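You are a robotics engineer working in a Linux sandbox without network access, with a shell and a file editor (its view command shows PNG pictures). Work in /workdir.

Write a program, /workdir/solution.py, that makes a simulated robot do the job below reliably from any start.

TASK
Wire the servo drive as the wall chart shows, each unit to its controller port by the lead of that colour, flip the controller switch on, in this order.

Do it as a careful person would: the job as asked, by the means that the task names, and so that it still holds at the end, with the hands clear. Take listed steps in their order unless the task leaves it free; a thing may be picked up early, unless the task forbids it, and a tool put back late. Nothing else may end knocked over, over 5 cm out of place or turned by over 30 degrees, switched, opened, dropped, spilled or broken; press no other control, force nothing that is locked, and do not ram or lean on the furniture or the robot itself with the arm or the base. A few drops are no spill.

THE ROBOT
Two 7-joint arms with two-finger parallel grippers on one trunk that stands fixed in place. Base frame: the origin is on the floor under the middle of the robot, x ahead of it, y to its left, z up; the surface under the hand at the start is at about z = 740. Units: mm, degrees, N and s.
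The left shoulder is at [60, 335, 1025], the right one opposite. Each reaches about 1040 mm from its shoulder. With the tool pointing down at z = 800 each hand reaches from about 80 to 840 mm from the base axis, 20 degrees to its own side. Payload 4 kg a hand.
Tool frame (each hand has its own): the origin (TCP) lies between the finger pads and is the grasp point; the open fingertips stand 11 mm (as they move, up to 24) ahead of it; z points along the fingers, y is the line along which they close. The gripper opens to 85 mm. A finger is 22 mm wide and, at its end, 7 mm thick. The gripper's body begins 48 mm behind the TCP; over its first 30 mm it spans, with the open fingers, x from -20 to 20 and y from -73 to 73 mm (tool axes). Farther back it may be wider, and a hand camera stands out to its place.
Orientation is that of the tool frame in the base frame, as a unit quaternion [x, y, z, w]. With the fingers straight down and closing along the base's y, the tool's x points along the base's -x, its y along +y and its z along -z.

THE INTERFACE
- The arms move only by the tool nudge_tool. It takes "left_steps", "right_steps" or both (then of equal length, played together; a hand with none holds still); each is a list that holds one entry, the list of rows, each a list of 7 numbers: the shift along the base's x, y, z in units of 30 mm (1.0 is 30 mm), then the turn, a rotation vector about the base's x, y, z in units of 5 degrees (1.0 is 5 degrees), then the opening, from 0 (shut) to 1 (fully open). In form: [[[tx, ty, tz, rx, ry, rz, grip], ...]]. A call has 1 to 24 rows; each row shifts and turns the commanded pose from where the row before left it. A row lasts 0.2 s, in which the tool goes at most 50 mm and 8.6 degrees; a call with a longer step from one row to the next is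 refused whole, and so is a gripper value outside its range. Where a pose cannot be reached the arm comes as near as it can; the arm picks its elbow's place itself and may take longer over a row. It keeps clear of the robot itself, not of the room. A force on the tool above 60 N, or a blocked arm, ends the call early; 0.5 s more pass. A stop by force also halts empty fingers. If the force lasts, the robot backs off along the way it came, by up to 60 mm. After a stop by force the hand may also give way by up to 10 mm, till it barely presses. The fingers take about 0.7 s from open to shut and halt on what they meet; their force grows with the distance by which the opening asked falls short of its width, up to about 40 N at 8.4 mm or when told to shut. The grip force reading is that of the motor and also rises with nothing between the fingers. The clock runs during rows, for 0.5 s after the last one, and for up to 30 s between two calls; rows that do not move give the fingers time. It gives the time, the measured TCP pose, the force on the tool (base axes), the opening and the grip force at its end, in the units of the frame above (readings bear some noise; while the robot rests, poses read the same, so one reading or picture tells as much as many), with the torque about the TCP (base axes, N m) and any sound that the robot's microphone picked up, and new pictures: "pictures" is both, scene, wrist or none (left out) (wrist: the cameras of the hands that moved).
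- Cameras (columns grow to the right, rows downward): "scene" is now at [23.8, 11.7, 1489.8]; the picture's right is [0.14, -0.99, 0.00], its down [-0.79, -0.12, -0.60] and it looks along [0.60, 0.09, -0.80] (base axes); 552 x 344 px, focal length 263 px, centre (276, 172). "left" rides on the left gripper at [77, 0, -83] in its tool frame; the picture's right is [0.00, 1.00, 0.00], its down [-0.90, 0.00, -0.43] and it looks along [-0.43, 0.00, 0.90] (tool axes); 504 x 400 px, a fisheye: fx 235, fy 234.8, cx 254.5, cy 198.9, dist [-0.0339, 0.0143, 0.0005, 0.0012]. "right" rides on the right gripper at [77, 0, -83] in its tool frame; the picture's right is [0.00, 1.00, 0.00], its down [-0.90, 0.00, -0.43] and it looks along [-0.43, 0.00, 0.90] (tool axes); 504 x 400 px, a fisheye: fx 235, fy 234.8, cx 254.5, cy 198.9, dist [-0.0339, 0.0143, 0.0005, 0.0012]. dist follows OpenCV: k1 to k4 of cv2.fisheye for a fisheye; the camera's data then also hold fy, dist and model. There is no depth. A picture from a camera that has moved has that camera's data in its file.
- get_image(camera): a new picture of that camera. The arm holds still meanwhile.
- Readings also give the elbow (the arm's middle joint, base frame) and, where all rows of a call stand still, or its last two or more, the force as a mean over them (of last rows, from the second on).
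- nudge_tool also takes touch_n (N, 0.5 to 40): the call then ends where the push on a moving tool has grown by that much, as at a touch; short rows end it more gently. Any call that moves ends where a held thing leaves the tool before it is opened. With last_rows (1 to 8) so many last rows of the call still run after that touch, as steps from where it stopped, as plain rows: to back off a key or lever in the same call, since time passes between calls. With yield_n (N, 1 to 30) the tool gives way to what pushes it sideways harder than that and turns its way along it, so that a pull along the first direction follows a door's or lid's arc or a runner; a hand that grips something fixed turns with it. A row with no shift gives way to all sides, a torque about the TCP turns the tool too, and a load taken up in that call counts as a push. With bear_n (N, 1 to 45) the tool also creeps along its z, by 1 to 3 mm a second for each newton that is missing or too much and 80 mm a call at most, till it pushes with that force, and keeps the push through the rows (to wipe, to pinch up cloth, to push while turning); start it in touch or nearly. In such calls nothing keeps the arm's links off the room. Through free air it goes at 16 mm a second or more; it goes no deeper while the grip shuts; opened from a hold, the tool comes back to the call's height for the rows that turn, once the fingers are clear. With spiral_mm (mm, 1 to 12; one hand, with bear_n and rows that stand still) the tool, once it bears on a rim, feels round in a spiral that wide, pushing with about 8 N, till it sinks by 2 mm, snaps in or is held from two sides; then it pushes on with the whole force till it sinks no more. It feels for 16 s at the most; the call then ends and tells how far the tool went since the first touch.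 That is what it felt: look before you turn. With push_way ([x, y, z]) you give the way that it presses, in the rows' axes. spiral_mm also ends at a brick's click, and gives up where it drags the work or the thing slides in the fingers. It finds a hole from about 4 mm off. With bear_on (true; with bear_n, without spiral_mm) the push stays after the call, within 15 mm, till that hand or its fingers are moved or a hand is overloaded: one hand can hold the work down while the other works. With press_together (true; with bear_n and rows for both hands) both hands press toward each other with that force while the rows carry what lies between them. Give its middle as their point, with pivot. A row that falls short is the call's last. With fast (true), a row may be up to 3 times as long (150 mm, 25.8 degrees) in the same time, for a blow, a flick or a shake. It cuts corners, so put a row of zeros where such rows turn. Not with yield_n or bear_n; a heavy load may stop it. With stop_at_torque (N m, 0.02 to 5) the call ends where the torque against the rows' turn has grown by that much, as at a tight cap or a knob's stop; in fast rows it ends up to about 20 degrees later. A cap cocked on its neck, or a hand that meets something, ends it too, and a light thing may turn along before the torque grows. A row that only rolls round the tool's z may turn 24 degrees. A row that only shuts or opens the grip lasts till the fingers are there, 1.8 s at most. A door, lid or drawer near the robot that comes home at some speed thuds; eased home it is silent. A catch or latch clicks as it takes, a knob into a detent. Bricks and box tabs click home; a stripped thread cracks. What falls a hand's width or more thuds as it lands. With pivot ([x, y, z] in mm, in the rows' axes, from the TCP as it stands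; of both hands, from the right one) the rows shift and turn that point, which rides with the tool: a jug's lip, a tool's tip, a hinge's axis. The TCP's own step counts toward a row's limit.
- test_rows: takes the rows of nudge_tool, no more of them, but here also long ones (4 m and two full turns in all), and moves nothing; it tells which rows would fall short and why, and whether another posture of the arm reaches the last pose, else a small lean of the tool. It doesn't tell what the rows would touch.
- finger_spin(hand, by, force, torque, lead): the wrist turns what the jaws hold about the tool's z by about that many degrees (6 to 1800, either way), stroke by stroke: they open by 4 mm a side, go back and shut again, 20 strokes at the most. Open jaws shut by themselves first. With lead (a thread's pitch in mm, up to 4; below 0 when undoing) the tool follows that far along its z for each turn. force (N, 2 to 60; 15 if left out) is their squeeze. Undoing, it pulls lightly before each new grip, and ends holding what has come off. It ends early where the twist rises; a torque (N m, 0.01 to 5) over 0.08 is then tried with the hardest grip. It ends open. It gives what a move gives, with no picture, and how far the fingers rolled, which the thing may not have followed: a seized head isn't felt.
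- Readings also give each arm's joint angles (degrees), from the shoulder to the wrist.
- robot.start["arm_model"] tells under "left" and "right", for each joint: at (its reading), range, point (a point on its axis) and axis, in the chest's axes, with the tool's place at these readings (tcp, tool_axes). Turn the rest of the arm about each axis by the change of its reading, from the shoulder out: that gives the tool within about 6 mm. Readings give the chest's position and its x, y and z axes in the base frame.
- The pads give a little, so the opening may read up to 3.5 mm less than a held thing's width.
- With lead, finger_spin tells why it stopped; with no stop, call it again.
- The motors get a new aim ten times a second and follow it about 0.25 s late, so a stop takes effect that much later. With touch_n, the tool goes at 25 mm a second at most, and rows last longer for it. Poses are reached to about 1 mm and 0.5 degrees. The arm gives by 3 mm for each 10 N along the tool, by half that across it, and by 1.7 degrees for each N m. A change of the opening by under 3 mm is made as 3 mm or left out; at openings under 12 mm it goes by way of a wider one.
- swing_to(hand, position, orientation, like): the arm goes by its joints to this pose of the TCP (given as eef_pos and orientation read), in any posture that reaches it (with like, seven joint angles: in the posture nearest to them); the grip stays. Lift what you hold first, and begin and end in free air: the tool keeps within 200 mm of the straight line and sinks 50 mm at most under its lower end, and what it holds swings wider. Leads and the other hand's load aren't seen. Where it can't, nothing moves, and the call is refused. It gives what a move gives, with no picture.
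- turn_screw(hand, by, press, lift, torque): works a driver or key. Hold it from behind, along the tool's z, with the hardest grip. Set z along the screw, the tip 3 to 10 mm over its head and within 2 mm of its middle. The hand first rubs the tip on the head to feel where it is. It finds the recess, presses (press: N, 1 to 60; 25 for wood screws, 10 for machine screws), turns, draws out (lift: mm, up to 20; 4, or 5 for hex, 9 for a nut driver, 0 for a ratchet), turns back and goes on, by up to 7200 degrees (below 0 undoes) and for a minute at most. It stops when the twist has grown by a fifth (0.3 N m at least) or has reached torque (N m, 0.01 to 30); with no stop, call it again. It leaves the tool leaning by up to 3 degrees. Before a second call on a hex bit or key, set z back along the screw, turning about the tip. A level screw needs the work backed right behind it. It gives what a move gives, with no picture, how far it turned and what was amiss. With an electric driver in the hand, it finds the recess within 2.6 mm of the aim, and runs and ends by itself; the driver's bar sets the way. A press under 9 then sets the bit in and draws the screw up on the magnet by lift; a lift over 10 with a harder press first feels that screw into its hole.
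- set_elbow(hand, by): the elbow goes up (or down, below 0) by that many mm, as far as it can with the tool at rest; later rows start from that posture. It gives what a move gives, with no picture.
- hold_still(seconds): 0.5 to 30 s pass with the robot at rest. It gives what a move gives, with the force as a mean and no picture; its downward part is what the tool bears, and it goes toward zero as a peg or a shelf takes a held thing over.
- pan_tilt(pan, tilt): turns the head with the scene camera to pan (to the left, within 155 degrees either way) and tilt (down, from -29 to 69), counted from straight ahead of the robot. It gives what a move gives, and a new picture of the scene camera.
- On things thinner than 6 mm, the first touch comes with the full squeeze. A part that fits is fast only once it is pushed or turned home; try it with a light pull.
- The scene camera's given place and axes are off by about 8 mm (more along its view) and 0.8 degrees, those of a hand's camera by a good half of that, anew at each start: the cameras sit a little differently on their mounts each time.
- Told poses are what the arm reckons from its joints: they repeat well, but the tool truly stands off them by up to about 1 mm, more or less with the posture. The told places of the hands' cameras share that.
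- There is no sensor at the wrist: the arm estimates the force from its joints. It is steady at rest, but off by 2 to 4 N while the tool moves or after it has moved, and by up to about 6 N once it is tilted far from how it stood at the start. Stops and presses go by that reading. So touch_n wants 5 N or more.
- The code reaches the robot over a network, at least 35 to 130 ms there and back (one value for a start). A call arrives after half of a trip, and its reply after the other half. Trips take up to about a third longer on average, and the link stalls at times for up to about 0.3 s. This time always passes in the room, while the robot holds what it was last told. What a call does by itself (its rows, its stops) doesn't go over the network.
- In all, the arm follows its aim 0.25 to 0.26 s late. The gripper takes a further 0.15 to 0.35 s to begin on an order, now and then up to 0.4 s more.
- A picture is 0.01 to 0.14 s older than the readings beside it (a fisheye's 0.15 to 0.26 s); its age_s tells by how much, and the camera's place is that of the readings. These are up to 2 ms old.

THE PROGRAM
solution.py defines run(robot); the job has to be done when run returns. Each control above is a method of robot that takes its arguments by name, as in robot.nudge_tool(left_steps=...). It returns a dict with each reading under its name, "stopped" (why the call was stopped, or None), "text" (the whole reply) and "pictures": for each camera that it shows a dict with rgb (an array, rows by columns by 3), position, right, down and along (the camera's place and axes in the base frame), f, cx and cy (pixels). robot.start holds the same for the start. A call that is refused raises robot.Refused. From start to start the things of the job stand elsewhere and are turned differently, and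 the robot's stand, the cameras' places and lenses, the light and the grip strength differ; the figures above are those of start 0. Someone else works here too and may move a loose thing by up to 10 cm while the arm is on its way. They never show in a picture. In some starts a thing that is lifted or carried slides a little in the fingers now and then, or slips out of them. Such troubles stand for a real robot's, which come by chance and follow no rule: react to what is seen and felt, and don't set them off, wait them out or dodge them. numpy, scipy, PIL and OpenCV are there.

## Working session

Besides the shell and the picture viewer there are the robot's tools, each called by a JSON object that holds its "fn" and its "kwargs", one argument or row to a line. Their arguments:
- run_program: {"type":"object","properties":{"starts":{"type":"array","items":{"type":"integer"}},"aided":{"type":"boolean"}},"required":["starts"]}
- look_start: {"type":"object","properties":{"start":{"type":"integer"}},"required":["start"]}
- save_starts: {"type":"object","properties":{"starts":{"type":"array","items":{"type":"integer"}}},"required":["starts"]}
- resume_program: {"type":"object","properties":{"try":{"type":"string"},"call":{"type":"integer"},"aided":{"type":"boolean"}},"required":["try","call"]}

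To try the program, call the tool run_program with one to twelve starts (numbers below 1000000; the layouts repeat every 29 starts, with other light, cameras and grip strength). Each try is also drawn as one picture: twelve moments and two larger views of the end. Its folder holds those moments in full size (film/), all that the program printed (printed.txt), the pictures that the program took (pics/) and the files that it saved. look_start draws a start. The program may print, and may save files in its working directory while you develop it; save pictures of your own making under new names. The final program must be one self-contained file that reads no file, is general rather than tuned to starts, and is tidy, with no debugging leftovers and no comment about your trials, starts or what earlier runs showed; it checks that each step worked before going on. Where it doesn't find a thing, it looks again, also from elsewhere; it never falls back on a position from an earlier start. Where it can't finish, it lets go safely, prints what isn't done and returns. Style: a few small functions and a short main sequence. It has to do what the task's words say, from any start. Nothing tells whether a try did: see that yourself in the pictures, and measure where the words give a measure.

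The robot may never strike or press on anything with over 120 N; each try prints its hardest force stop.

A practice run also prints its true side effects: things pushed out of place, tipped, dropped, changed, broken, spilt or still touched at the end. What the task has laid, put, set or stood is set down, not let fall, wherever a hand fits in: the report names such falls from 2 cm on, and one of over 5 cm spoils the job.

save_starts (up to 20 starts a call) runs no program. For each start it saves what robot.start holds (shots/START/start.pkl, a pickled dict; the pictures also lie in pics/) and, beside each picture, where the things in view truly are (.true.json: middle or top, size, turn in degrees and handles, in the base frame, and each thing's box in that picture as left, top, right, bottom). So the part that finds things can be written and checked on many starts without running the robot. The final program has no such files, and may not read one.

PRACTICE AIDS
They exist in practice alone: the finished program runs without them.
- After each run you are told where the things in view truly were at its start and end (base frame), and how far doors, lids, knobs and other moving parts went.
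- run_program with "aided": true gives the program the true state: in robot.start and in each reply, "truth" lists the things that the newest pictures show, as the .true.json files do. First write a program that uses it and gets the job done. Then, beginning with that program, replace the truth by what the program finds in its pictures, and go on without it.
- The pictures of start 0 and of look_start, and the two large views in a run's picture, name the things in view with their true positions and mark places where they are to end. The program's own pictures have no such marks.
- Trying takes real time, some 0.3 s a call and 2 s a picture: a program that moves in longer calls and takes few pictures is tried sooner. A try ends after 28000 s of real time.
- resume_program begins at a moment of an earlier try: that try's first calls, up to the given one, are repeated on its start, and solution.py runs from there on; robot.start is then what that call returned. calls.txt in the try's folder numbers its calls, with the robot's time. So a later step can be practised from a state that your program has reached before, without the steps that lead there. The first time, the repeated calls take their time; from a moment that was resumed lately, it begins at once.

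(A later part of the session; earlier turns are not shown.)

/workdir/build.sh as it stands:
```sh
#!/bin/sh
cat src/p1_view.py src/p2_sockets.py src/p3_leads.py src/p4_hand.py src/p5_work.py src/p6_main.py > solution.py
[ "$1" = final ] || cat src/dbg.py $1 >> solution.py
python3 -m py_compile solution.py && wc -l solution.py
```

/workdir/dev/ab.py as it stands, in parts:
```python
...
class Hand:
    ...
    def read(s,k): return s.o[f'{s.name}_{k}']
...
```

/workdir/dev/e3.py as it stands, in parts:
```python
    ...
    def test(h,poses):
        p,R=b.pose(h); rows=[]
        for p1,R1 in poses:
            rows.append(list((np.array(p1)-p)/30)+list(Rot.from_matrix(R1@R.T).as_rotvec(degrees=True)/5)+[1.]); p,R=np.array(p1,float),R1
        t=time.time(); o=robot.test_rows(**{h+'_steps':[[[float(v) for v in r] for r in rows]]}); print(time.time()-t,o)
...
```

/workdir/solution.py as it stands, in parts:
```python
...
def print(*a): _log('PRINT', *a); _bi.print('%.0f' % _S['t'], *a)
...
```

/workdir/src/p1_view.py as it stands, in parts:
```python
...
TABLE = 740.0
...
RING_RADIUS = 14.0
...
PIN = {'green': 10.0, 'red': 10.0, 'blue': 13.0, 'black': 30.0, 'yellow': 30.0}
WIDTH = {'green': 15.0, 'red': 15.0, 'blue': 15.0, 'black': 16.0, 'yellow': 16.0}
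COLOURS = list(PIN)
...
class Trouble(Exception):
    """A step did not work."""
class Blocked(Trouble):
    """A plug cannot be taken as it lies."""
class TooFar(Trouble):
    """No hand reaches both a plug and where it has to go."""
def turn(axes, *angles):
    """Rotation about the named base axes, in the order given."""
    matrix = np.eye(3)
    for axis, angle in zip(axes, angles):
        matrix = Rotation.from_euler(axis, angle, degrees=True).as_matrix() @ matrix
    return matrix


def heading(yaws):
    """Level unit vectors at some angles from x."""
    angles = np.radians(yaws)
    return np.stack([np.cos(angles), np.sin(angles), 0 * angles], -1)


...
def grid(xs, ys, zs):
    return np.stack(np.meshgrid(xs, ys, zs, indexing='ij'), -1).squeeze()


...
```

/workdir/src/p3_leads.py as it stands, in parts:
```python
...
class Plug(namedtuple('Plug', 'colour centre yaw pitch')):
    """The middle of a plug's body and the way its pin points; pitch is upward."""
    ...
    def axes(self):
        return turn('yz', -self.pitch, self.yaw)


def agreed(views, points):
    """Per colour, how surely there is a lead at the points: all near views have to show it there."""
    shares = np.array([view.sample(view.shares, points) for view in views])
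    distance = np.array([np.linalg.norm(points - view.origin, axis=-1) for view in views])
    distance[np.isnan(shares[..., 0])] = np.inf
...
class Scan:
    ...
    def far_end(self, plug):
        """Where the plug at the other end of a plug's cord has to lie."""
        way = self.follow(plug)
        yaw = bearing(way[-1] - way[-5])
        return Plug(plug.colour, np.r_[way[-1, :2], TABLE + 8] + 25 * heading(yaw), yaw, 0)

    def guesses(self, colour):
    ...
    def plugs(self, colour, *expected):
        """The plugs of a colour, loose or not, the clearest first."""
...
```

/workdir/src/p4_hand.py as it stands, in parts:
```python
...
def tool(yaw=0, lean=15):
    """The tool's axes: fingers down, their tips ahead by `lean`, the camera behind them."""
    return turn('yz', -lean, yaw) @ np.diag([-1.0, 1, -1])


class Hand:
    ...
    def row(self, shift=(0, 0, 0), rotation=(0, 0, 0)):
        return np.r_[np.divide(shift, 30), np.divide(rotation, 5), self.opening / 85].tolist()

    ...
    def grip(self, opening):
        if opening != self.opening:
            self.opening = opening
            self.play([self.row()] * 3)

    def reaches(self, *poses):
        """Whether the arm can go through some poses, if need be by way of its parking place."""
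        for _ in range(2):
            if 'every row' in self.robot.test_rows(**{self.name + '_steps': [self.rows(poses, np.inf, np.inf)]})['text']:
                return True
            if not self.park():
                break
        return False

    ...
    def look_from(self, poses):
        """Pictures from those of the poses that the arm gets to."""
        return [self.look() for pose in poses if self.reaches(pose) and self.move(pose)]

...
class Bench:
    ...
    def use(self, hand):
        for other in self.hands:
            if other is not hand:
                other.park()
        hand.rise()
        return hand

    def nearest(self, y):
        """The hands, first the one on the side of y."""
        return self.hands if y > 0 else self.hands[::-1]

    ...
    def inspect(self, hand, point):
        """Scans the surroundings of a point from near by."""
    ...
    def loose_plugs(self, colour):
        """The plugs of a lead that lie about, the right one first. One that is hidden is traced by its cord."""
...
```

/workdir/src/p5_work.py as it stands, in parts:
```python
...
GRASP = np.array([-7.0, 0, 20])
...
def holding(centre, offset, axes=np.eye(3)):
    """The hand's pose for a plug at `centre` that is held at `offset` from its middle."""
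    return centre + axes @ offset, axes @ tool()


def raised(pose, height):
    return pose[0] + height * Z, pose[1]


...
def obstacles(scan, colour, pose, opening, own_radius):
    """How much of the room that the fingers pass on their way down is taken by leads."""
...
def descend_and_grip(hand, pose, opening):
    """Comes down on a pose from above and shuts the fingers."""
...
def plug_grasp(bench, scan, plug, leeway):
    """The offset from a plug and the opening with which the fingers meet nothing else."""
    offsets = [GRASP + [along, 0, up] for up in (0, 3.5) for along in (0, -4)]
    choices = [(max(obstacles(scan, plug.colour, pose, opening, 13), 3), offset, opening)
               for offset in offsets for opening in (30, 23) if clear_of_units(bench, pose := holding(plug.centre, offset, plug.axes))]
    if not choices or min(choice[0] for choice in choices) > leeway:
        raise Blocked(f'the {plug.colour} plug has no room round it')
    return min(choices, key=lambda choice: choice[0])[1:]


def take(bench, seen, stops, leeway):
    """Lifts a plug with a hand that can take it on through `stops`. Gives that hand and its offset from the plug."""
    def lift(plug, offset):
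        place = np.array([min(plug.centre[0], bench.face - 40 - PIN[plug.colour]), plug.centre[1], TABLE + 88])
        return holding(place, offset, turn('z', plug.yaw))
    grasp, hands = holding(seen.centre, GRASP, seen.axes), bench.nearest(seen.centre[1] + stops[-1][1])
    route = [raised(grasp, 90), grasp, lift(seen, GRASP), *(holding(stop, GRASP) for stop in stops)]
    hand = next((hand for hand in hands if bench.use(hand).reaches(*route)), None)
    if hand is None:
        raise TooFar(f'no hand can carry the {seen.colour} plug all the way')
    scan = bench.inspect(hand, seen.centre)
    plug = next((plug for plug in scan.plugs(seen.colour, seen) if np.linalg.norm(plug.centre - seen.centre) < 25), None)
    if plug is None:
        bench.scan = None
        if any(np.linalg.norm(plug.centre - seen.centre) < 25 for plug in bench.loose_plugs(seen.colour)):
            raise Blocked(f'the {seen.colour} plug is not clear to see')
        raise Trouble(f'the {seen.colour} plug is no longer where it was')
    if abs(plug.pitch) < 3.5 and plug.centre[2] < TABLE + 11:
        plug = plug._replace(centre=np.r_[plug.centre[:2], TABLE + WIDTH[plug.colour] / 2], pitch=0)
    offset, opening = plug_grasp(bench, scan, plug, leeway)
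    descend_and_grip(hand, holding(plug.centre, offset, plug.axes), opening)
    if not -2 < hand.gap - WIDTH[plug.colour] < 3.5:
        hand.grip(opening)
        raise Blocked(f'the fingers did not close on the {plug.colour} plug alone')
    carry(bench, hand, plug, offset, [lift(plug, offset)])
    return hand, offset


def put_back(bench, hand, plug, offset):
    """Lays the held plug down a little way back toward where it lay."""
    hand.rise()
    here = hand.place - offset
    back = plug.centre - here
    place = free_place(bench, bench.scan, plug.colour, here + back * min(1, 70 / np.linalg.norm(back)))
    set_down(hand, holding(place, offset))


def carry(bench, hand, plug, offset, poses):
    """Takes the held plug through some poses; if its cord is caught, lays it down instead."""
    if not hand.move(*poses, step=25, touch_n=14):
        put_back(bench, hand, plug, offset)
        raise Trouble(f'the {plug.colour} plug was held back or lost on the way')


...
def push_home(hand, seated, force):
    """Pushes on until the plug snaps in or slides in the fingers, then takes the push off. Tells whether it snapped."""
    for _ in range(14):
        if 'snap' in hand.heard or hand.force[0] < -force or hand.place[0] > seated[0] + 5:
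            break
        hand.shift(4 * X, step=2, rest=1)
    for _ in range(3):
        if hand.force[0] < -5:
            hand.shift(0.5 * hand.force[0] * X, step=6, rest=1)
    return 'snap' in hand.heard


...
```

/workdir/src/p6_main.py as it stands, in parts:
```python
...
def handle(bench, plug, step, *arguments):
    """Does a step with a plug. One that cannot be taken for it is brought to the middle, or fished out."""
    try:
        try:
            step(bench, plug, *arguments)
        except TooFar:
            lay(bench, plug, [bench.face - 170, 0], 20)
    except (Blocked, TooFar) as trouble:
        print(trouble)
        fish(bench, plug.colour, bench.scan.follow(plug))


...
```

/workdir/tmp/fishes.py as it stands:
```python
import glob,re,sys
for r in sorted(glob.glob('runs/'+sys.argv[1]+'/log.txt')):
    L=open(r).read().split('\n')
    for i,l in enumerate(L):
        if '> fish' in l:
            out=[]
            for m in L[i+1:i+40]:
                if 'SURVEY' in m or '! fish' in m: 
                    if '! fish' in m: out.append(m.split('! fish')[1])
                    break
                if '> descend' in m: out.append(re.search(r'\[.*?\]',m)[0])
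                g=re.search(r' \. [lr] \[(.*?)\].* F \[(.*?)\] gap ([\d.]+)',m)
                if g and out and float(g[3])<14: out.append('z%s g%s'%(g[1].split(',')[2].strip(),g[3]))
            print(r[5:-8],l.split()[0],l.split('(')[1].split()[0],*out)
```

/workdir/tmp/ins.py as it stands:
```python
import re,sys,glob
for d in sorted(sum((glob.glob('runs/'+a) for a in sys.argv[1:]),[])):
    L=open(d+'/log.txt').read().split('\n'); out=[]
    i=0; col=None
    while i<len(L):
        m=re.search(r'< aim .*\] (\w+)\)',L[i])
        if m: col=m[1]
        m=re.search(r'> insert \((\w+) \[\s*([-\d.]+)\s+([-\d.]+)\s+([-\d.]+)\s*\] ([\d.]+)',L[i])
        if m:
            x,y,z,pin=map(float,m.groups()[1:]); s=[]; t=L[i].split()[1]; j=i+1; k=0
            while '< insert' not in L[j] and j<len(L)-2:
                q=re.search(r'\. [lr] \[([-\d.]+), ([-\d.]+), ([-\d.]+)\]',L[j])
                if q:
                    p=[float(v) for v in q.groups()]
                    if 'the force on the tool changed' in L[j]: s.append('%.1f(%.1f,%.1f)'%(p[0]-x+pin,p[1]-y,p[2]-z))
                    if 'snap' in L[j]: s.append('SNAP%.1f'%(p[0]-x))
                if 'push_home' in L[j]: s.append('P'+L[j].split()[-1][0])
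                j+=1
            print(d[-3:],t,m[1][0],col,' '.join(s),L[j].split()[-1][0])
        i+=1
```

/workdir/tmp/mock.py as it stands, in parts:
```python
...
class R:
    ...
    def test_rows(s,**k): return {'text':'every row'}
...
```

View /workdir/runs/019_start120/film.png

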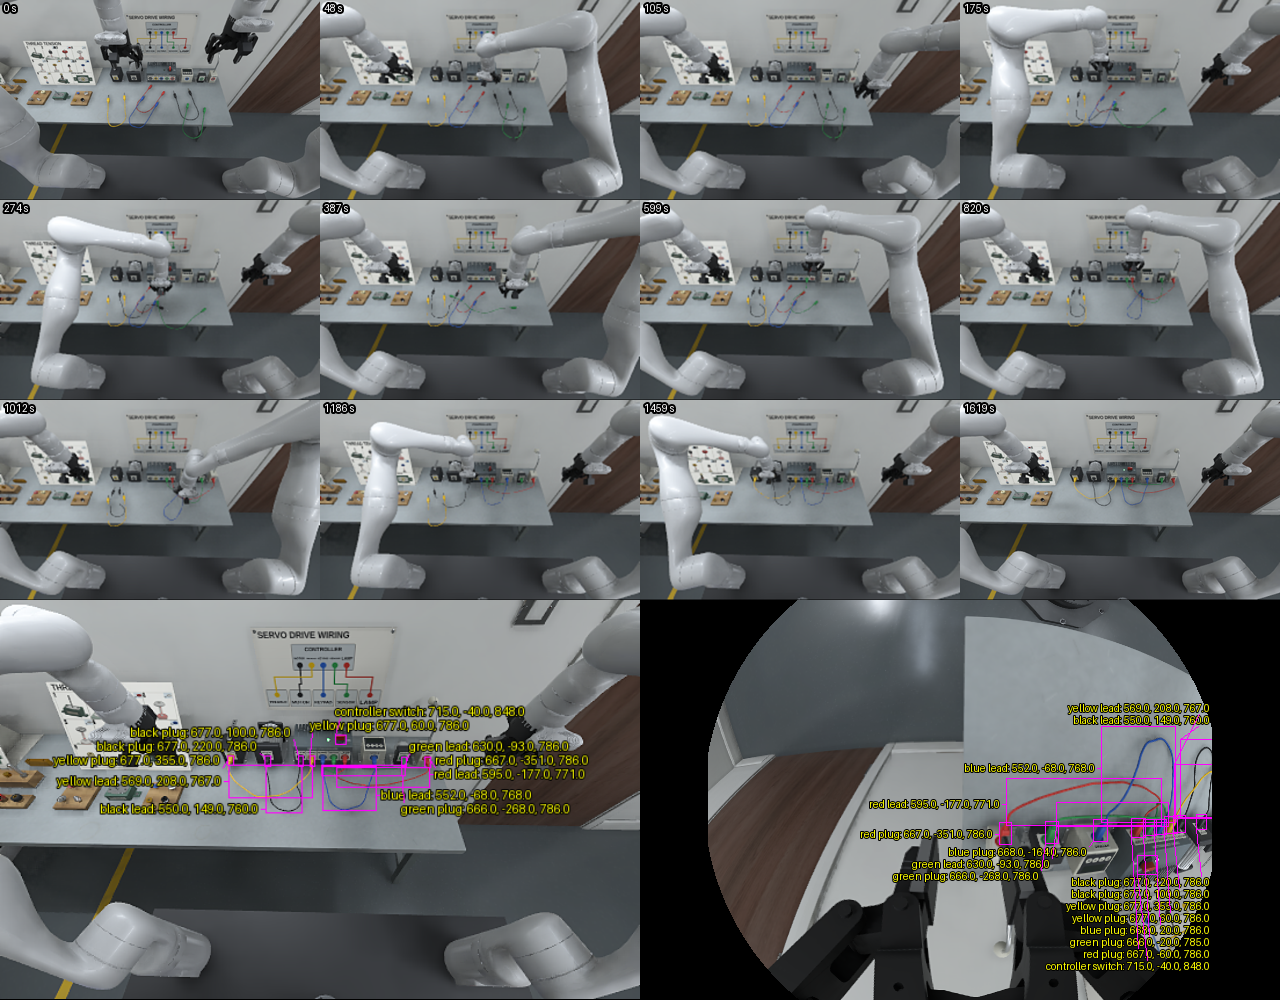

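```bash
cd /workdir && W=190 ./lg 019_start120 | grep -vE 'aim|insert|push_home|finger_offset|descend|inspect|plug_grasp \(' | cut -c1-190 | head -70; python3 tmp/fishes.py '019_*'
```

```text
 1 11.1 SWING left [ -65.4 35.3 -82.4 100.5 -139.5 -68.2 -25.9] None
 2 21.6 SWING right [ -65.7 35.7 -82.8 100.5 -139.3 -68.3 -25.8] None
 58 74.9 MOUNT left [3.254, 2.524, 6.287, -0.394, 0.382, 0.09] SOCKETS [684.1 786. ] [-269.2 -19.8 -353.6 -59.2 -164.8 20.3 100.6 221.3 60.4 355.8]
 58 74.9 MOUNT right [-2.691, -2.961, 16.555, -0.678, 0.004, -0.361] SOCKETS [684.5 786. ] [-269.3 -19.6 -351.5 -59.5 -164.5 20.2 100.1 219.7 60.1 350.3]
 94 107.5 SURVEY 58 94 green -237,-221,7/-15 -206,-116,8/-15 | red -105,46,7/-31 -49,141,7/-31 | blue -200,88,7/-26 -153,188,7/-26 | black -99,-144,5/14 -125,-37,5/14 | yellow -149,313,8/12 
 94 107.5 > lay (black[559.5 -76.9 745.3] yaw 14 pitch -1.9 [559.5 298.4 0. ] 14 ([514.5 455.8 825. ]))
 151 197.8 SURVEY 115 151 green -236,-216,8/-52 -209,98,10/-20 | red -106,48,8/-42 -49,141,8/-31 | blue -192,106,11/-22 -153,188,8/-28 | black -239,88,5/-95 -120,360,6/-4 | yellow -149,313,8
 151 197.8 > lay (black[445.8 48.2 745.1] yaw -95 pitch -4.3 [564.6 188.9 0. ] 20)
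 162 211.5 ! plug_grasp the black plug has no room round it
 162 211.5 ! lay the black plug has no room round it
 162 211.5 > fish (black way[447.9 72. 753.5]..[538.9 322.9 747.6])
 207 258.9 SURVEY 171 207 green -236,-216,7/-53 -188,81,10/9 | red -105,48,8/-43 -49,141,8/-31 | blue -190,103,11/-20 -153,188,8/-28 | black -226,57,6/-118 -122,350,6/11 | yellow -149,313,8/
 207 258.9 > lay (black[458.5 17.5 745.7] yaw -118 pitch -6.7 [562.4 188.7 0. ] 26)
 264 330.8 SURVEY 228 264 green -220,-155,7/-89 -139,261,11/65 | red -105,48,8/-43 -50,141,7/-31 | blue -188,101,8/-24 -153,189,8/-28 | black -116,239,6/-2 -124,351,7/-3 | yellow -149,314,8/
 264 330.8 > lay (black[561. 311.5 746.5] yaw -3 pitch -1.3 [561. 371.8 0. ] 32 ())
 320 393.6 SURVEY 284 320 green -220,-155,8/-89 -138,262,12/64 | red -105,48,8/-44 -49,141,8/-31 | blue -188,101,8/-24 -153,189,8/-28 | black -117,231,7/-16 -100,402,7/-2 | yellow -149,313,9
 320 393.6 > lay (black[567.9 191.7 746.8] yaw -16 pitch -0.9 [584.2 262.2 0. ] 38)
 376 456.5 SURVEY 340 376 green -203,-103,7/-92 -107,308,12/53 | red -105,48,8/-44 -49,141,7/-31 | blue -188,101,7/-24 -153,189,8/-28 | black -88,290,7/-3 -101,403,7/-3 | yellow -149,313,9/1
 376 456.5 > lay (black[596.5 250. 746.8] yaw -3 pitch -4.9 [583.9 305.8 0. ] 44)
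 433 521.2 SURVEY 397 433 green -188,-43,8/-87 -131,384,17/71 | red -105,48,8/-44 -49,141,7/-31 | blue -189,101,8/-23 -153,189,8/-27 | black -97,357,6/9 -101,404,7/-5 | yellow -149,316,8/19 
 433 521.2 > plug_in (green[553.2 344.8 756.7] yaw 71 pitch -3.0 1 14)
 496 608.2 SURVEY 461 496 green -185,-39,7/-45 | red -105,48,8/-47 -49,141,8/-31 | blue -188,101,8/-24 -153,189,8/-27 | black -97,357,7/10 -101,403,7/-6 | yellow -150,316,8/18 -171,421,9/11
 496 608.2 > plug_in (green[499.9 -79. 747.3] yaw -45 pitch -2.6 0 20)
 558 684.6 SURVEY 523 558 red -105,48,7/-40 -49,141,8/-31 | blue -187,78,7/-30 -152,189,8/-27 | black -97,357,6/10 -101,403,7/-6 | yellow -150,316,8/18 -171,421,8/11
 558 684.6 > plug_in (red[579.6 8.3 747.3] yaw -40 pitch -0.5 0 14)
 619 768.0 SURVEY 584 619 red -83,77,7/70 | blue -127,-61,8/-21 -117,-59,9/-66 | black -97,357,6/10 -101,403,7/-6 | yellow -150,316,8/18 -172,421,9/12
 619 768.0 > plug_in (red[601.9 37. 747.2] yaw 70 pitch 5.1 1 20)
 683 844.1 SURVEY 648 683 blue -116,-83,9/-163 -100,-76,14/7 | black -97,358,6/9 -101,404,7/-6 | yellow -150,316,8/18 -171,421,9/11
 683 844.1 > plug_in (blue[ 568.1 -122.3 749.5] yaw -163 pitch -6.0 0 14)
 686 850.1 ! plug_in no hand can carry the blue plug all the way
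 686 850.1 > lay (blue[ 568.1 -122.3 749.5] yaw -163 pitch -6.0 (514.5 0) 20)
 688 850.1 ! lay no hand can carry the blue plug all the way
 688 850.1 > fish (blue way[ 591. -115.4 755.2]..[ 427.9 -109.4 742. ])
 692 858.0 ! fish the fingers met something on their way down
 728 886.5 SURVEY 692 728 blue -115,-85,11/-162 -101,-78,14/18 | black -97,357,7/10 -101,403,7/-6 | yellow -150,316,8/18 -172,421,9/12
 728 886.5 > plug_in (blue[ 569.7 -124.5 750.9] yaw -162 pitch -6.1 0 20)
 731 892.5 ! plug_in no hand can carry the blue plug all the way
 731 892.5 > lay (blue[ 569.7 -124.5 750.9] yaw -162 pitch -6.1 (514.5 0) 20)
 733 892.5 ! lay no hand can carry the blue plug all the way
 733 892.5 > fish (blue way[ 592.4 -117.2 753.9]..[656.4 262.6 759.1])
 737 900.3 ! fish the fingers met something on their way down
 773 929.4 SURVEY 737 773 blue -116,-86,10/-162 -99,-79,13/17 | black -97,357,6/10 -101,403,7/-6 | yellow -150,316,8/18 -172,421,9/12
 773 929.4 > plug_in (blue[ 585.1 -118.2 752.7] yaw 17 pitch -8.3 1 26)
 784 942.1 ! plug_grasp the blue plug has no room round it
 784 942.1 ! plug_in the blue plug has no room round it
 784 942.1 > fish (blue way[ 562.3 -125. 748.5]..[549.6 -90.6 761.5])
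 829 989.9 SURVEY 793 829 blue -180,-75,8/1 -98,-74,11/-38 | black -97,357,6/10 -101,403,7/-6 | yellow -150,315,8/18 -172,421,9/11
 829 989.9 > plug_in (blue[ 504.2 -114.1 748.2] yaw 1 pitch 1.1 0 32)
 892 1062.9 SURVEY 857 892 blue -98,-74,11/-38 | black -97,357,6/9 -101,403,7/-6 | yellow -150,316,8/18 -172,421,9/11
 892 1062.9 > plug_in (blue[ 586.8 -114. 750.6] yaw -38 pitch -10.2 1 38)
 954 1136.9 SURVEY 919 954 black -97,357,7/10 -101,403,7/-6 | yellow -150,316,8/18 -171,421,9/12
 954 1136.9 > plug_in (black[587.4 317.5 746.8] yaw 10 pitch -0.7 0 14)
1019 1218.1 SURVEY 984 1019 black -101,393,7/23 | yellow -150,316,8/18 -171,421,9/12
1019 1218.1 > plug_in (black[583.3 353.6 746.7] yaw 23 pitch 2.5 1 20)
1083 1293.7 SURVEY 1048 1083 yellow -150,316,9/18 -172,421,9/12
1083 1293.7 > plug_in (yellow[512.9 381.5 748.8] yaw 12 pitch -0.7 1 14)
1145 1364.7 SURVEY 1110 1145 yellow -147,315,8/1
1145 1364.7 > plug_in (yellow[537.5 275.1 748.1] yaw 1 pitch 0.5 0 20)
1173 1413.8 > check_seats ()
1183 1429.8 < still_seated (left ([660.6 -20. 806.5] yaw0)) True
1193 1445.6 < still_seated (left ([661.3 99.9 806. ] yaw0)) True
1203 1462.2 < still_seated (left ([658.7 220.3 806.1] yaw0)) True
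1213 1478.3 < still_seated (left ([659.2 59.8 805.5] yaw0)) True
1223 1495.4 < still_seated (left ([659.2 354.7 806.2] yaw0)) True
1235 1514.8 < still_seated (right ([ 658.5 -271.5 805.8] yaw-0)) True
1245 1530.7 < still_seated (right ([ 658.7 -353.2 806.1] yaw-0)) True
1255 1548.1 < still_seated (right ([660.7 -61.2 806.6] yaw-0)) True
1264 1563.0 < still_seated (right ([ 660.2 -165.8 805.7] yaw-0)) True
1274 1579.7 < still_seated (right ([659.7 18.7 805.6] yaw-0)) True
1286 1586.5 < find_knob () ([717.3 -39.9 856. ] 0.9)
019_start117 346 red [506.4 143.9 764.5] z764.4 g3.1 z780.3 g3.1 z766.1 g3.1
019_start119 399 red [449.6  16.  772.3] z771.6 g2.4 z781.0 g2.4 z767.0 g2.4
019_start119 518 red [ 475.7 -135.4  771.9] z772.1 g2.4 z780.9 g2.4 z767.5 g2.4
019_start119 574 red [ 481.5 -188.2  771.8] z772.1 g3.3 z785.2 g3.3 z768.0 g3.3
019_start119 630 red [ 483.4 -187.1  772.1] z772.7 g3.3 z784.8 g3.3 z768.0 g3.3
019_start119 686 red [ 482.4 -185.   772.4] z772.2 g3.3 z785.4 g3.3 z768.4 g3.3
019_start119 742 red [ 481.3 -183.4  772.7] z772.8 g3.3 z785.4 g3.5 z768.1 g3.5
019_start119 798 blue [ 513.1 -118.2  764.5] z765.3 g2.9 z781.1 g2.9 z779.0 g2.9
019_start119 1086 black [383.4 104.5 764.5] z764.8 g3.3 z780.6 g3.3 z767.6 g3.3
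019_start119 1204 black [508.2 180.1 764.5] z764.4 g2.4 z781.3 g2.4 z765.7 g2.4
019_start120 162 black [411.5 162.9 764.5] z764.8 g2.4 z781.1 g2.4 z765.9 g2.4
019_start120 688 blue [ 602.7 -112.8  769.2]  the fingers met something on their way down
019_start120 733 blue [ 604.3 -115.3  767.9]  the fingers met something on their way down
019_start120 784 blue [ 515.3 -121.   764.5] z765.5 g2.9 z780.7 g2.9 z765.5 g2.9
019_start121 453 red [468.1  -1.2 764.5] z765.3 g2.6 z780.4 g2.6 z766.0 g2.6
019_start122 369 red [489.1  40.8 764.5] z764.4 g6.3 z781.2 g6.3 z765.6 g6.3
019_start123 332 green [472.1   6.5 764.5] z764.6 g3.1 z780.2 g3.1 z766.0 g3.1
019_start124 342 red [457.2  36.1 764.5] z764.4 g3.3 z781.2 g3.3 z765.5 g3.3
019_start124 526 blue [565.1 144.3 764.5] z765.5 g7.9 z781.1 g7.9 z767.9 g7.9
019_start124 582 blue [416.1 118.3 764.5] z764.5 g3.3 z781.1 g3.3 z766.4 g3.3
019_start124 637 blue [484.3 -64.2 779. ] z779.4 g2.6 z790.0 g2.6 z769.1 g2.6
019_start124 753 blue [519.1 -76.8 776.6] z776.3 g2.3 z781.4 g2.3 z766.1 g2.3
019_start124 1107 yellow [562.5  77.2 764.5] z764.3 g2.3 z781.1 g2.3 z765.7 g2.3
019_start135 274 black [481.3  90.6 764.5] z764.7 g0.0 z781.1 g0.0 z766.4 g0.0
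019_start135 330 black [448.7  87.1 764.5] z764.3 g2.4 z781.3 g2.4 z768.1 g2.4
019_start135 386 black [363.4 181.3 764.5] z764.7 g2.9 z780.9 g2.9 z765.9 g2.9
019_start135 795 red [557.3 -94.1 775.3] z775.2 g2.4 z781.1 g2.4 z765.7 g2.4
019_start135 851 red [ 520.5 -149.   764.5] z764.7 g3.2 z779.9 g3.2 z767.1 g3.2
019_start135 907 red [ 537.1 -123.5  768.8] z768.9 g3.2 z783.3 g3.2 z767.7 g3.2
019_start135 963 red [ 542.2 -122.1  769.3] z769.2 g3.2 z783.6 g3.2 z767.1 g3.2
019_start135 1104 blue [514.9 -69.7 764.5] z764.9 g7.2 z780.5 g7.2 z766.4 g7.2
019_start135 1221 blue [557.2 -47.4 764.5] z767.4 g0.0 z778.5 g0.0 z767.4 g0.0
019_start135 1338 black [519.1 -33.4 764.5] z765.1 g2.4 z781.3 g2.4 z765.7 g2.4
019_start135 1394 black [525.7 -34.  764.5] z765.3 g1.9 z780.9 g1.9 z766.1 g1.9
019_start135 1450 black [522.5 209.4 764.5] z766.7 g2.9 z779.0 g2.9 z766.4 g2.9
019_start135 1506 black [503.3 -42.9 764.5] z765.1 g2.4 z781.1 g2.4 z765.9 g2.4
019_start136 275 black [436.7 136.5 764.5] z767.0 g2.7 z779.1 g2.7 z766.6 g2.7
019_start136 331 black [415.4 194.8 764.5] z764.2 g2.4 z781.1 g2.4 z767.2 g2.4
019_start136 617 green [492.7  68.5 764.5] z765.1 g2.4 z780.8 g2.4 z767.0 g2.4
019_start136 736 red [495.3  20.9 764.5] z765.2 g6.5 z781.1 g6.5 z767.0 g6.1
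019_start136 852 red [ 454.3 -164.3  764.5] z765.3 g3.1 z780.7 g3.1 z766.4 g3.1
019_start136 1037 blue [541.8  50.2 764.5] z765.5 g2.7 z780.4 g2.7 z766.5 g2.7
```

```bash
cd /workdir && cp -r src src_v4 && ./build.sh final && awk 'length>120{print FILENAME":"FNR": "$0}' src/p*.py; python3 - <<'E'
import ast,re
s=open('/workdir/solution.py').read(); t=ast.parse(s)
names=[n.name for n in ast.walk(t) if isinstance(n,(ast.FunctionDef,ast.ClassDef))]+[x.id for n in t.body if isinstance(n,ast.Assign) for tg in n.targets for x in ast.walk(tg) if isinstance(x,ast.Name)]
print('unused',[n for n in names if len(re.findall(r'\b'+n+r'\b',s))<2])
print('long',[(n.name,n.end_lineno-n.lineno+1) for n in ast.walk(t) if isinstance(n,ast.FunctionDef) and n.end_lineno-n.lineno>17])
E
```

```text
927 solution.py
src/p1_view.py:87:         local = ((points - self.origin) @ self.axes - mount[:3]) @ Rotation.from_rotvec(np.radians(mount[3:])).as_matrix()
src/p2_sockets.py:35:         fit = least_squares(lambda q: spokes[:, 1:] @ q[:2] + q[2] - rim, [0, 0, RING_RADIUS], loss='cauchy', f_scale=0.3)
src/p3_leads.py:56:             kept = order[np.sort(np.unique(np.round(np.c_[ends / 2.5, yaws / 9])[order], axis=0, return_index=True)[1])[:500]]
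src/p3_leads.py:57:             ways, yaws, scores = np.concatenate([ways[kept // len(bends)], ends[kept, None]], 1), yaws[kept], scores[kept]
src/p3_leads.py:120:         rows, columns = np.nonzero(view.usable & (np.linalg.norm(offsets, axis=-1) < np.linalg.norm(rim - middle, axis=1).max()))
src/p4_hand.py:24:     twisted = property(lambda self: np.abs(np.subtract(self.reply[self.name + '_joint angles'], self.POSTURE)).max() > 25)
src/p4_hand.py:63:             if 'every row' in self.robot.test_rows(**{self.name + '_steps': [self.rows(poses, np.inf, np.inf)]})['text']:
src/p4_hand.py:146:             turns = [((row[0] + row[1]) / 2, turn('xz', roll, yaw)) for roll, yaw in ((0, 35), (30, 0), (0, -35), (-30, 0))]
src/p4_hand.py:147:             turns += [(row[3], turn('xz', roll * hand.side, yaw * hand.side)) for roll, yaw in ((0, 20), (-30, 0), (15, -35))]
src/p4_hand.py:164:                 own = sorted((place for place in places if self.nearest(place[1])[0] is hand), key=lambda place: abs(place[1]))
src/p4_hand.py:173:         poses = [(point + [0, 65 * hand.side, 105], tool()), (point + [0, -65 * hand.side, 105], tool()), (point + [45, 0, 110], tool(0, 0))]
src/p5_work.py:6: SPOTS = [(0, 0), (0, 2.2), (0, -2.2), (0, 4.4), (0, -4.4), (0, 0), (2, 1.2), (-2, 1.2), (2, -1.2), (-2, -1.2), (0, 6.6), (0, -6.6)]
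src/p5_work.py:61:     places = grid(x + np.arange(-40, 41, 10), near[1] + np.arange(-10, 31, 10), TABLE + WIDTH[colour] / 2).reshape(-1, 3)
src/p5_work.py:70:                for offset in offsets for opening in (30, 23) if clear_of_units(bench, pose := holding(plug.centre, offset, plug.axes))]
src/p5_work.py:87:     plug = next((plug for plug in scan.plugs(seen.colour, seen) if np.linalg.norm(plug.centre - seen.centre) < 25), None)
src/p5_work.py:235:     views = hand.look_from([(np.r_[ports[:2], TABLE] + [-25, hand.side * by, 215], tool(0, 25)) for by in (130, 60, -10, -80)])
src/p5_work.py:250:         poses = [(knob + turn('y', -tilt) @ [0, 0, 18] - 5 * Z, turn('y', -tilt) @ tool(yaw, 0)) for yaw in (-angle, -90)]
src/p6_main.py:40:     if attempt == 0 and all(y > edge + 25 - 0.3 * max(bench.face - 100 - x, 0) for x, y, _ in (right.centre, left.centre)):
unused ['run']
long [('adjust', 19), ('fit_plug', 21), ('take', 26), ('fish', 22), ('insert', 19)]
```

```bash
cd /workdir && python3 - <<'E'
def sub(f,a,b):
    f='src/'+f; s=open(f).read(); assert s.count(a)==1,(f,a,s.count(a)); open(f,'w').write(s.replace(a,b))
sub('p1_view.py','''        local = ((points - self.origin) @ self.axes - mount[:3]) @ Rotation.from_rotvec(np.radians(mount[3:])).as_matrix()
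''','''        skew = Rotation.from_rotvec(np.radians(mount[3:])).as_matrix()
        local = ((points - self.origin) @ self.axes - mount[:3]) @ skew
''')
sub('p2_sockets.py','''        fit = least_squares(lambda q: spokes[:, 1:] @ q[:2] + q[2] - rim, [0, 0, RING_RADIUS], loss='cauchy', f_scale=0.3)
''','''        fit = least_squares(lambda q: spokes[:, 1:] @ q[:2] + q[2] - rim, [0, 0, RING_RADIUS],
                            loss='cauchy', f_scale=0.3)
''')
sub('p3_leads.py','''            kept = order[np.sort(np.unique(np.round(np.c_[ends / 2.5, yaws / 9])[order], axis=0, return_index=True)[1])[:500]]
            ways, yaws, scores = np.concatenate([ways[kept // len(bends)], ends[kept, None]], 1), yaws[kept], scores[kept]
''','''            distinct = np.unique(np.round(np.c_[ends / 2.5, yaws / 9])[order], axis=0, return_index=True)[1]
            kept = order[np.sort(distinct)[:500]]
            ways = np.concatenate([ways[kept // len(bends)], ends[kept, None]], 1)
            yaws, scores = yaws[kept], scores[kept]
''')
sub('p3_leads.py','''        return Plug(plug.colour, np.r_[way[-1, :2], TABLE + 8] + 25 * heading(yaw), yaw, 0)
''','''        centre = np.r_[way[-1, :2], TABLE + 8] + 25 * heading(yaw)
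        return Plug(plug.colour, np.clip(centre, self.points[0, 0, 0], self.points[-8, -1, -1]), yaw, 0)
''')
sub('p3_leads.py','''        rows, columns = np.nonzero(view.usable & (np.linalg.norm(offsets, axis=-1) < np.linalg.norm(rim - middle, axis=1).max()))
''','''        radius = np.linalg.norm(rim - middle, axis=1).max()
        rows, columns = np.nonzero(view.usable & (np.linalg.norm(offsets, axis=-1) < radius))
''')
sub('p3_leads.py','''        return turn('yz', -self.pitch, self.yaw)

''','''        return turn('yz', -self.pitch, self.yaw)

    def among(self, plugs):
        """The first of some plugs that lies where this one does, or None."""
        return next((plug for plug in plugs if np.linalg.norm(plug.centre - self.centre) < 25), None)

''')
sub('p4_hand.py','''    twisted = property(lambda self: np.abs(np.subtract(self.reply[self.name + '_joint angles'], self.POSTURE)).max() > 25)
''','''    joints = property(lambda self: np.array(self.reply[self.name + '_joint angles']))
    twisted = property(lambda self: abs(self.joints - self.POSTURE).max() > 25)
''')
sub('p4_hand.py','''            if 'every row' in self.robot.test_rows(**{self.name + '_steps': [self.rows(poses, np.inf, np.inf)]})['text']:
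''','''            test = self.robot.test_rows(**{self.name + '_steps': [self.rows(poses, np.inf, np.inf)]})
            if 'every row' in test['text']:
''')
sub('p4_hand.py','''            turns = [((row[0] + row[1]) / 2, turn('xz', roll, yaw)) for roll, yaw in ((0, 35), (30, 0), (0, -35), (-30, 0))]
            turns += [(row[3], turn('xz', roll * hand.side, yaw * hand.side)) for roll, yaw in ((0, 20), (-30, 0), (15, -35))]
''','''            turns = [((row[0] + row[1]) / 2, turn('xz', *angles)) for angles in ((0, 35), (30, 0), (0, -35), (-30, 0))]
            turns += [(row[3], turn('xz', *angles)) for angles in hand.side * np.array([(0, 20), (-30, 0), (15, -35)])]
''')
sub('p4_hand.py','''                own = sorted((place for place in places if self.nearest(place[1])[0] is hand), key=lambda place: abs(place[1]))
                self.use(hand).grip(30)
                views += hand.look_from([(place, tool(0, 0)) for place in own])
''','''                own = [(place, tool(0, 0)) for place in places if self.nearest(place[1])[0] is hand]
                self.use(hand).grip(30)
                views += hand.look_from(own[::hand.side])
''')
sub('p4_hand.py','''        poses = [(point + [0, 65 * hand.side, 105], tool()), (point + [0, -65 * hand.side, 105], tool()), (point + [45, 0, 110], tool(0, 0))]
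''','''        poses = [(point + [0, by * hand.side, 105], tool()) for by in (65, -65)] + [(point + [45, 0, 110], tool(0, 0))]
''')
sub('p5_work.py','''SPOTS = [(0, 0), (0, 2.2), (0, -2.2), (0, 4.4), (0, -4.4), (0, 0), (2, 1.2), (-2, 1.2), (2, -1.2), (-2, -1.2), (0, 6.6), (0, -6.6)]
''','''SPOTS = [(0, 0), (0, 2.2), (0, -2.2), (0, 4.4), (0, -4.4), (0, 0),
         (2, 1.2), (-2, 1.2), (2, -1.2), (-2, -1.2), (0, 6.6), (0, -6.6)]
''')
sub('p5_work.py','''    places = grid(x + np.arange(-40, 41, 10), near[1] + np.arange(-10, 31, 10), TABLE + WIDTH[colour] / 2).reshape(-1, 3)
''','''    steps = grid(np.arange(-40, 41, 10), np.arange(-10, 31, 10), 0).reshape(-1, 3)
    places = [x, near[1], TABLE + WIDTH[colour] / 2] + steps
''')
sub('p5_work.py','''    choices = [(max(obstacles(scan, plug.colour, pose, opening, 13), 3), offset, opening)
               for offset in offsets for opening in (30, 23) if clear_of_units(bench, pose := holding(plug.centre, offset, plug.axes))]
''','''    poses = [holding(plug.centre, offset, plug.axes) for offset in offsets]
    choices = [(max(obstacles(scan, plug.colour, pose, opening, 13), 3), offset, opening)
               for offset, pose in zip(offsets, poses) if clear_of_units(bench, pose) for opening in (30, 23)]
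''')
s=open('src/p5_work.py').read(); i=s.index('def take(bench'); j=s.index('def put_back')
open('src/p5_work.py','w').write(s[:i]+'''def measure(bench, hand, seen):
    """Looks at a plug from near by. Gives the scan and the plug's exact pose."""
    scan = bench.inspect(hand, seen.centre)
    plug = seen.among(scan.plugs(seen.colour, seen))
    if plug is None:
        bench.scan = None
        if seen.among(bench.loose_plugs(seen.colour)):
            raise Blocked(f'the {seen.colour} plug is not clear to see')
        raise Trouble(f'the {seen.colour} plug is no longer where it was')
    if abs(plug.pitch) < 3.5 and plug.centre[2] < TABLE + 11:
        plug = plug._replace(centre=np.r_[plug.centre[:2], TABLE + WIDTH[plug.colour] / 2], pitch=0)
    return scan, plug


def take(bench, seen, stops, leeway):
    """Lifts a plug with a hand that can take it on through `stops`. Gives that hand and its offset from the plug."""
    def lift(plug, offset):
        place = np.array([min(plug.centre[0], bench.face - 40 - PIN[plug.colour]), plug.centre[1], TABLE + 88])
        return holding(place, offset, turn('z', plug.yaw))
    grasp, hands = holding(seen.centre, GRASP, seen.axes), bench.nearest(seen.centre[1] + stops[-1][1])
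    route = [raised(grasp, 90), grasp, lift(seen, GRASP), *(holding(stop, GRASP) for stop in stops)]
    hand = next((hand for hand in hands if bench.use(hand).reaches(*route)), None)
    if hand is None:
        raise TooFar(f'no hand can carry the {seen.colour} plug all the way')
    scan, plug = measure(bench, hand, seen)
    offset, opening = plug_grasp(bench, scan, plug, leeway)
    descend_and_grip(hand, holding(plug.centre, offset, plug.axes), opening)
    if not -2 < hand.gap - WIDTH[plug.colour] < 3.5:
        hand.grip(opening)
        raise Blocked(f'the fingers did not close on the {plug.colour} plug alone')
    carry(bench, hand, plug, offset, [lift(plug, offset)])
    return hand, offset


'''+s[j:])
sub('p5_work.py','''    views = hand.look_from([(np.r_[ports[:2], TABLE] + [-25, hand.side * by, 215], tool(0, 25)) for by in (130, 60, -10, -80)])
''','''    above = np.array([ports[0] - 25, ports[1], TABLE + 215])
    views = hand.look_from([(above + hand.side * by * Y, tool(0, 25)) for by in (130, 60, -10, -80)])
''')
sub('p5_work.py','''        poses = [(knob + turn('y', -tilt) @ [0, 0, 18] - 5 * Z, turn('y', -tilt) @ tool(yaw, 0)) for yaw in (-angle, -90)]
''','''        tilted = turn('y', -tilt)
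        poses = [(knob + tilted @ [0, 0, 18] - 5 * Z, tilted @ tool(yaw, 0)) for yaw in (-angle, -90)]
''')
sub('p6_main.py','''    if attempt == 0 and all(y > edge + 25 - 0.3 * max(bench.face - 100 - x, 0) for x, y, _ in (right.centre, left.centre)):
        return True
''','''    clear = all(y > edge + 25 - 0.3 * max(bench.face - 100 - x, 0) for x, y, _ in (right.centre, left.centre))
    if clear and attempt == 0:
        return True
''')
sub('p6_main.py','''    for _ in range(2):
        for colour in COLOURS:''','''    for _ in range(3):
        for colour in COLOURS:''')
sub('p6_main.py','''    except (Blocked, TooFar) as trouble:
        print(trouble)
''','''    except (Blocked, TooFar) as trouble:
        print(f'Drawing a plug out by its cord: {trouble}.')
''')
sub('p6_main.py','''            print(trouble)
''','''            print(f'Looking again: {trouble}.')
''')
E
./build.sh && python3 tmp/mock.py; awk 'length>120{print FILENAME":"FNR": "$0}' src/p*.py; cat src/p6_main.py; sed -n '/def survey/,/return self.scan/p' src/p4_hand.py
```

```text
1019 solution.py
yellow True
black None
blue True
red None
green None
green None
red None
red None
Plug(colour='blue', centre=array([546.2, 175.1, 748. ]), yaw=np.float64(1.1148340481259245), pitch=0) Plug(colour='blue', centre=array([549. , 175.5, 747. ]), yaw=np.float64(0.9013685070721067), pitch=np.float64(0.2553407032026757))
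the switch was not found


# ---------------------------------------------------------------- the job

def handle(bench, plug, step, *arguments):
    """Does a step with a plug. One that cannot be taken for it is brought to the middle, or fished out."""
    try:
        try:
            step(bench, plug, *arguments)
        except TooFar:
            lay(bench, plug, [bench.face - 170, 0], 20)
    except (Blocked, TooFar) as trouble:
        print(f'Drawing a plug out by its cord: {trouble}.')
        fish(bench, plug.colour, bench.scan.follow(plug))


def attempts(bench, count, step, colour):
    """Repeats a step, each time after a new look, until it tells that nothing is left to do."""
    for attempt in range(count):
        try:
            if step(bench, colour, attempt):
                return
        except Trouble as trouble:
            print(f'Looking again: {trouble}.')
        bench.scan = None


def both_ends(bench, colour):
    """The right and the left loose plug of a lead: twice the same if only one is loose."""
    plugs = bench.loose_plugs(colour)
    if not plugs:
        raise Trouble(f'the {colour} lead was not found')
    return plugs[0], plugs[-1]


def put_aside(bench, colour, attempt):
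    """Moves a lead to the left, plug by plug, if the bows of the leads wired before it would come down on it."""
    index, (right, left) = COLOURS.index(colour), both_ends(bench, colour)
    edge, left_end = bench.sockets[:index, :, 1].max(), bench.sockets[..., 1].max()
    clear = all(y > edge + 25 - 0.3 * max(bench.face - 100 - x, 0) for x, y, _ in (right.centre, left.centre))
    if clear and attempt == 0:
        return True
    line = max([edge] + [plug.centre[1] for other in COLOURS[:index] for plug in bench.loose_plugs(other)]) + 40
    line = min(line, left_end - 50, bench.sockets[index, 1, 1] + 190)
    if right.centre[1] > line - 20:
        return True
    if left.centre[1] < line + 55:
        via = [np.array([bench.face - 170, left_end + 100, TABLE + 85])] if right.centre[1] < line - 200 else []
        handle(bench, left, lay, left.centre * X + (line + 110) * Y, 14 + 6 * attempt, via)
    else:
        handle(bench, right, lay, left.centre * X + line * Y, 14 + 6 * attempt)


def wire(bench, colour, attempt):
    """Seats the next plug of a lead: the one with which the lead neither crosses itself nor is dragged far."""
    seats, sockets = bench.seats[colour], bench.sockets[COLOURS.index(colour)]
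    if all(seats):
        return True
    right, left = plugs = both_ends(bench, colour)
    costs = [np.linalg.norm(sockets[0] - left.centre) + 500 * (sockets[0, 1] > left.centre[1] - 45),
             np.linalg.norm(sockets[1] - right.centre) + 500 * (sockets[1, 1] < right.centre[1] + 45)]
    end = seats.index(None) if any(seats) else np.argsort(costs)[attempt % 3 // 2]
    handle(bench, plugs[end], plug_in, end, 14 + 6 * attempt)


def check_seats(bench):
    """Presses on each plug once more, and forgets the seats of those that have come out."""
    for hand in bench.hands:
        for seats in bench.seats.values():
            for end, seat in enumerate(seats):
                if seat and seat[0] is hand and not still_seated(bench, *seat):
                    seats[end] = bench.scan = None


def switch_on(bench):
    for _ in range(4):
        knob, angle = find_knob(bench)
        if angle > 75:
            return
        turn_knob(bench, knob, angle)
    raise Trouble('the switch did not turn')


def do_job(bench):
    for hand in bench.hands:
        hand.unfold()
    bench.find_sockets()
    for colour in COLOURS[:0:-1]:
        attempts(bench, 6, put_aside, colour)
    for _ in range(3):
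        for colour in COLOURS:
            attempts(bench, 7, wire, colour)
        check_seats(bench)
        if all(map(all, bench.seats.values())):
            return switch_on(bench)
    raise Trouble('not all leads could be wired')


def run(robot):
    bench = Bench(robot)
    try:
        do_job(bench)
    except (Trouble, robot.Refused) as trouble:
        unwired = [colour for colour, seats in bench.seats.items() if not all(seats)]
        print(f'Not done: {trouble}. Leads not wired: {", ".join(unwired) or "none"}. The switch is not on.')
    for hand in bench.hands:
        if hand.opening == 0:
            set_down(hand, (np.r_[hand.place[:2], TABLE + 28], hand.axes))
        hand.park()
    def survey(self):
        """The scan of the whole bench from above; a new one if anything has been handled since the last."""
        if self.scan is None:
            right_end, left_end = self.sockets[..., 1].min() - 75, self.sockets[..., 1].max() + 145
            ys = np.linspace(right_end + 30, left_end - 30, 11)
            places = [np.array([self.face - (243 if k % 2 else 73), y, TABLE + 177]) for k, y in enumerate(ys)]
            views = []
            for hand in sorted(self.hands, key=lambda hand: abs(hand.place[1])):
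                own = [(place, tool(0, 0)) for place in places if self.nearest(place[1])[0] is hand]
                self.use(hand).grip(30)
                views += hand.look_from(own[::hand.side])
            self.scan = Scan(views, (self.face - 440, right_end), (self.face - 2, left_end))
        return self.scan
```

```bash
cd /workdir && grep -h 'still_seated' runs/01[489]_*/log.txt | awk '{print $NF}' | sort | uniq -c; grep 'still_seated.*False' runs/01[489]_*/log.txt | cut -c1-160; python3 - <<'E'
import glob,re,collections
C=collections.Counter()
for r in sorted(glob.glob('/workdir/runs/01[89]_*/log.txt')):
    L=open(r).read().split('\n'); n=0; on=False; bl=0
    for l in L:
        if '> check_seats' in l: on=True; n=bl=0
        if on and '> descend' in l: n+=1
        if on and '! descend' in l: bl+=1
        if 'still_seated' in l:
            C[n,bl]+=1
            if n>1 or bl: print(r[14:-8],n,bl,l[:120])
            n=bl=0
        if 'SURVEY' in l: on=False
print(C)
E
python3 tmp/ins.py '019_*' | tail -25
```

```text
    329 True
018_start110 2 0 1293 1586.0   < still_seated (left ([656.3 119.8 808.4] yaw-0)) True
018_start115 3 0 1026 1327.7   < still_seated (right ([ 662.9 -214.5  812.2] yaw0)) True
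018_start129 2 0 1075 1246.1   < still_seated (right ([ 606.6 -109.7  808.5] yaw0)) True
019_start124 3 0 1246 1579.1   < still_seated (left ([610.2  60.1 811. ] yaw-0)) True
019_start136 2 0 1385 1747.9   < still_seated (left ([607.1  30.6 809.8] yaw-0)) True
Counter({(1, 0): 267, (2, 0): 3, (3, 0): 2})
135 1520.3 r blue 7.1(0.2,-0.3) SNAP0.0 PT T
135 1838.9 l black 18.2(0.0,0.8) SNAP-1.1 PT T
135 1911.0 l black 1.9(-0.1,0.4) 15.9(0.2,1.5) SNAP0.2 PT T
135 1986.8 l yellow 17.5(-0.2,-0.3) SNAP-0.8 PT T
135 2062.1 l yellow 19.2(0.3,0.3) SNAP-0.1 PT T
136 730.9 r green 7.3(0.3,-1.9) SNAP1.6 PT T
136 879.1 l green 3.8(-0.1,0.8) SNAP-1.4 PT T
136 1029.8 r red 4.7(-0.1,0.3) SNAP0.0 PT T
136 1175.4 r red 4.4(-0.1,0.2) SNAP0.2 PT T
136 1246.8 r blue 7.1(0.1,0.5) SNAP0.9 PT T
136 1386.7 l blue 6.9(-0.4,0.6) SNAP-0.6 PT T
136 1465.4 l black 19.3(0.4,-0.2) SNAP0.5 PT T
136 1541.3 l black 11.9(0.4,-0.3) SNAP0.3 PT T
136 1622.5 l yellow 18.8(0.2,0.3) SNAP-1.5 PT T
136 1696.2 l yellow 17.5(0.1,-0.3) SNAP-1.2 PT T
138 406.8 r green 7.5(0.2,0.1) SNAP-1.0 PT T
138 479.8 r green 2.2(0.0,0.7) 1.2(0.2,1.7) -1.7(-0.4,-2.8) 2.2(0.0,2.9) SNAP-2.4 PT T
138 585.4 r red 3.9(0.0,0.6) SNAP0.0 PT T
138 664.2 r red 6.7(-0.2,0.3) SNAP1.5 PT T
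138 740.0 l blue 6.5(0.0,-0.1) SNAP-0.7 PT T
138 811.7 r blue 7.1(0.2,0.3) SNAP-0.7 PT T
138 884.9 l black 15.4(-0.2,0.1) SNAP1.2 PT T
138 962.3 l black 19.0(-0.1,0.4) SNAP0.4 PT T
138 1033.7 l yellow 19.0(0.4,0.5) SNAP-1.0 PT T
138 1112.5 l yellow 1.6(0.4,0.4) 17.9(0.2,1.6) SNAP0.1 PT T
```

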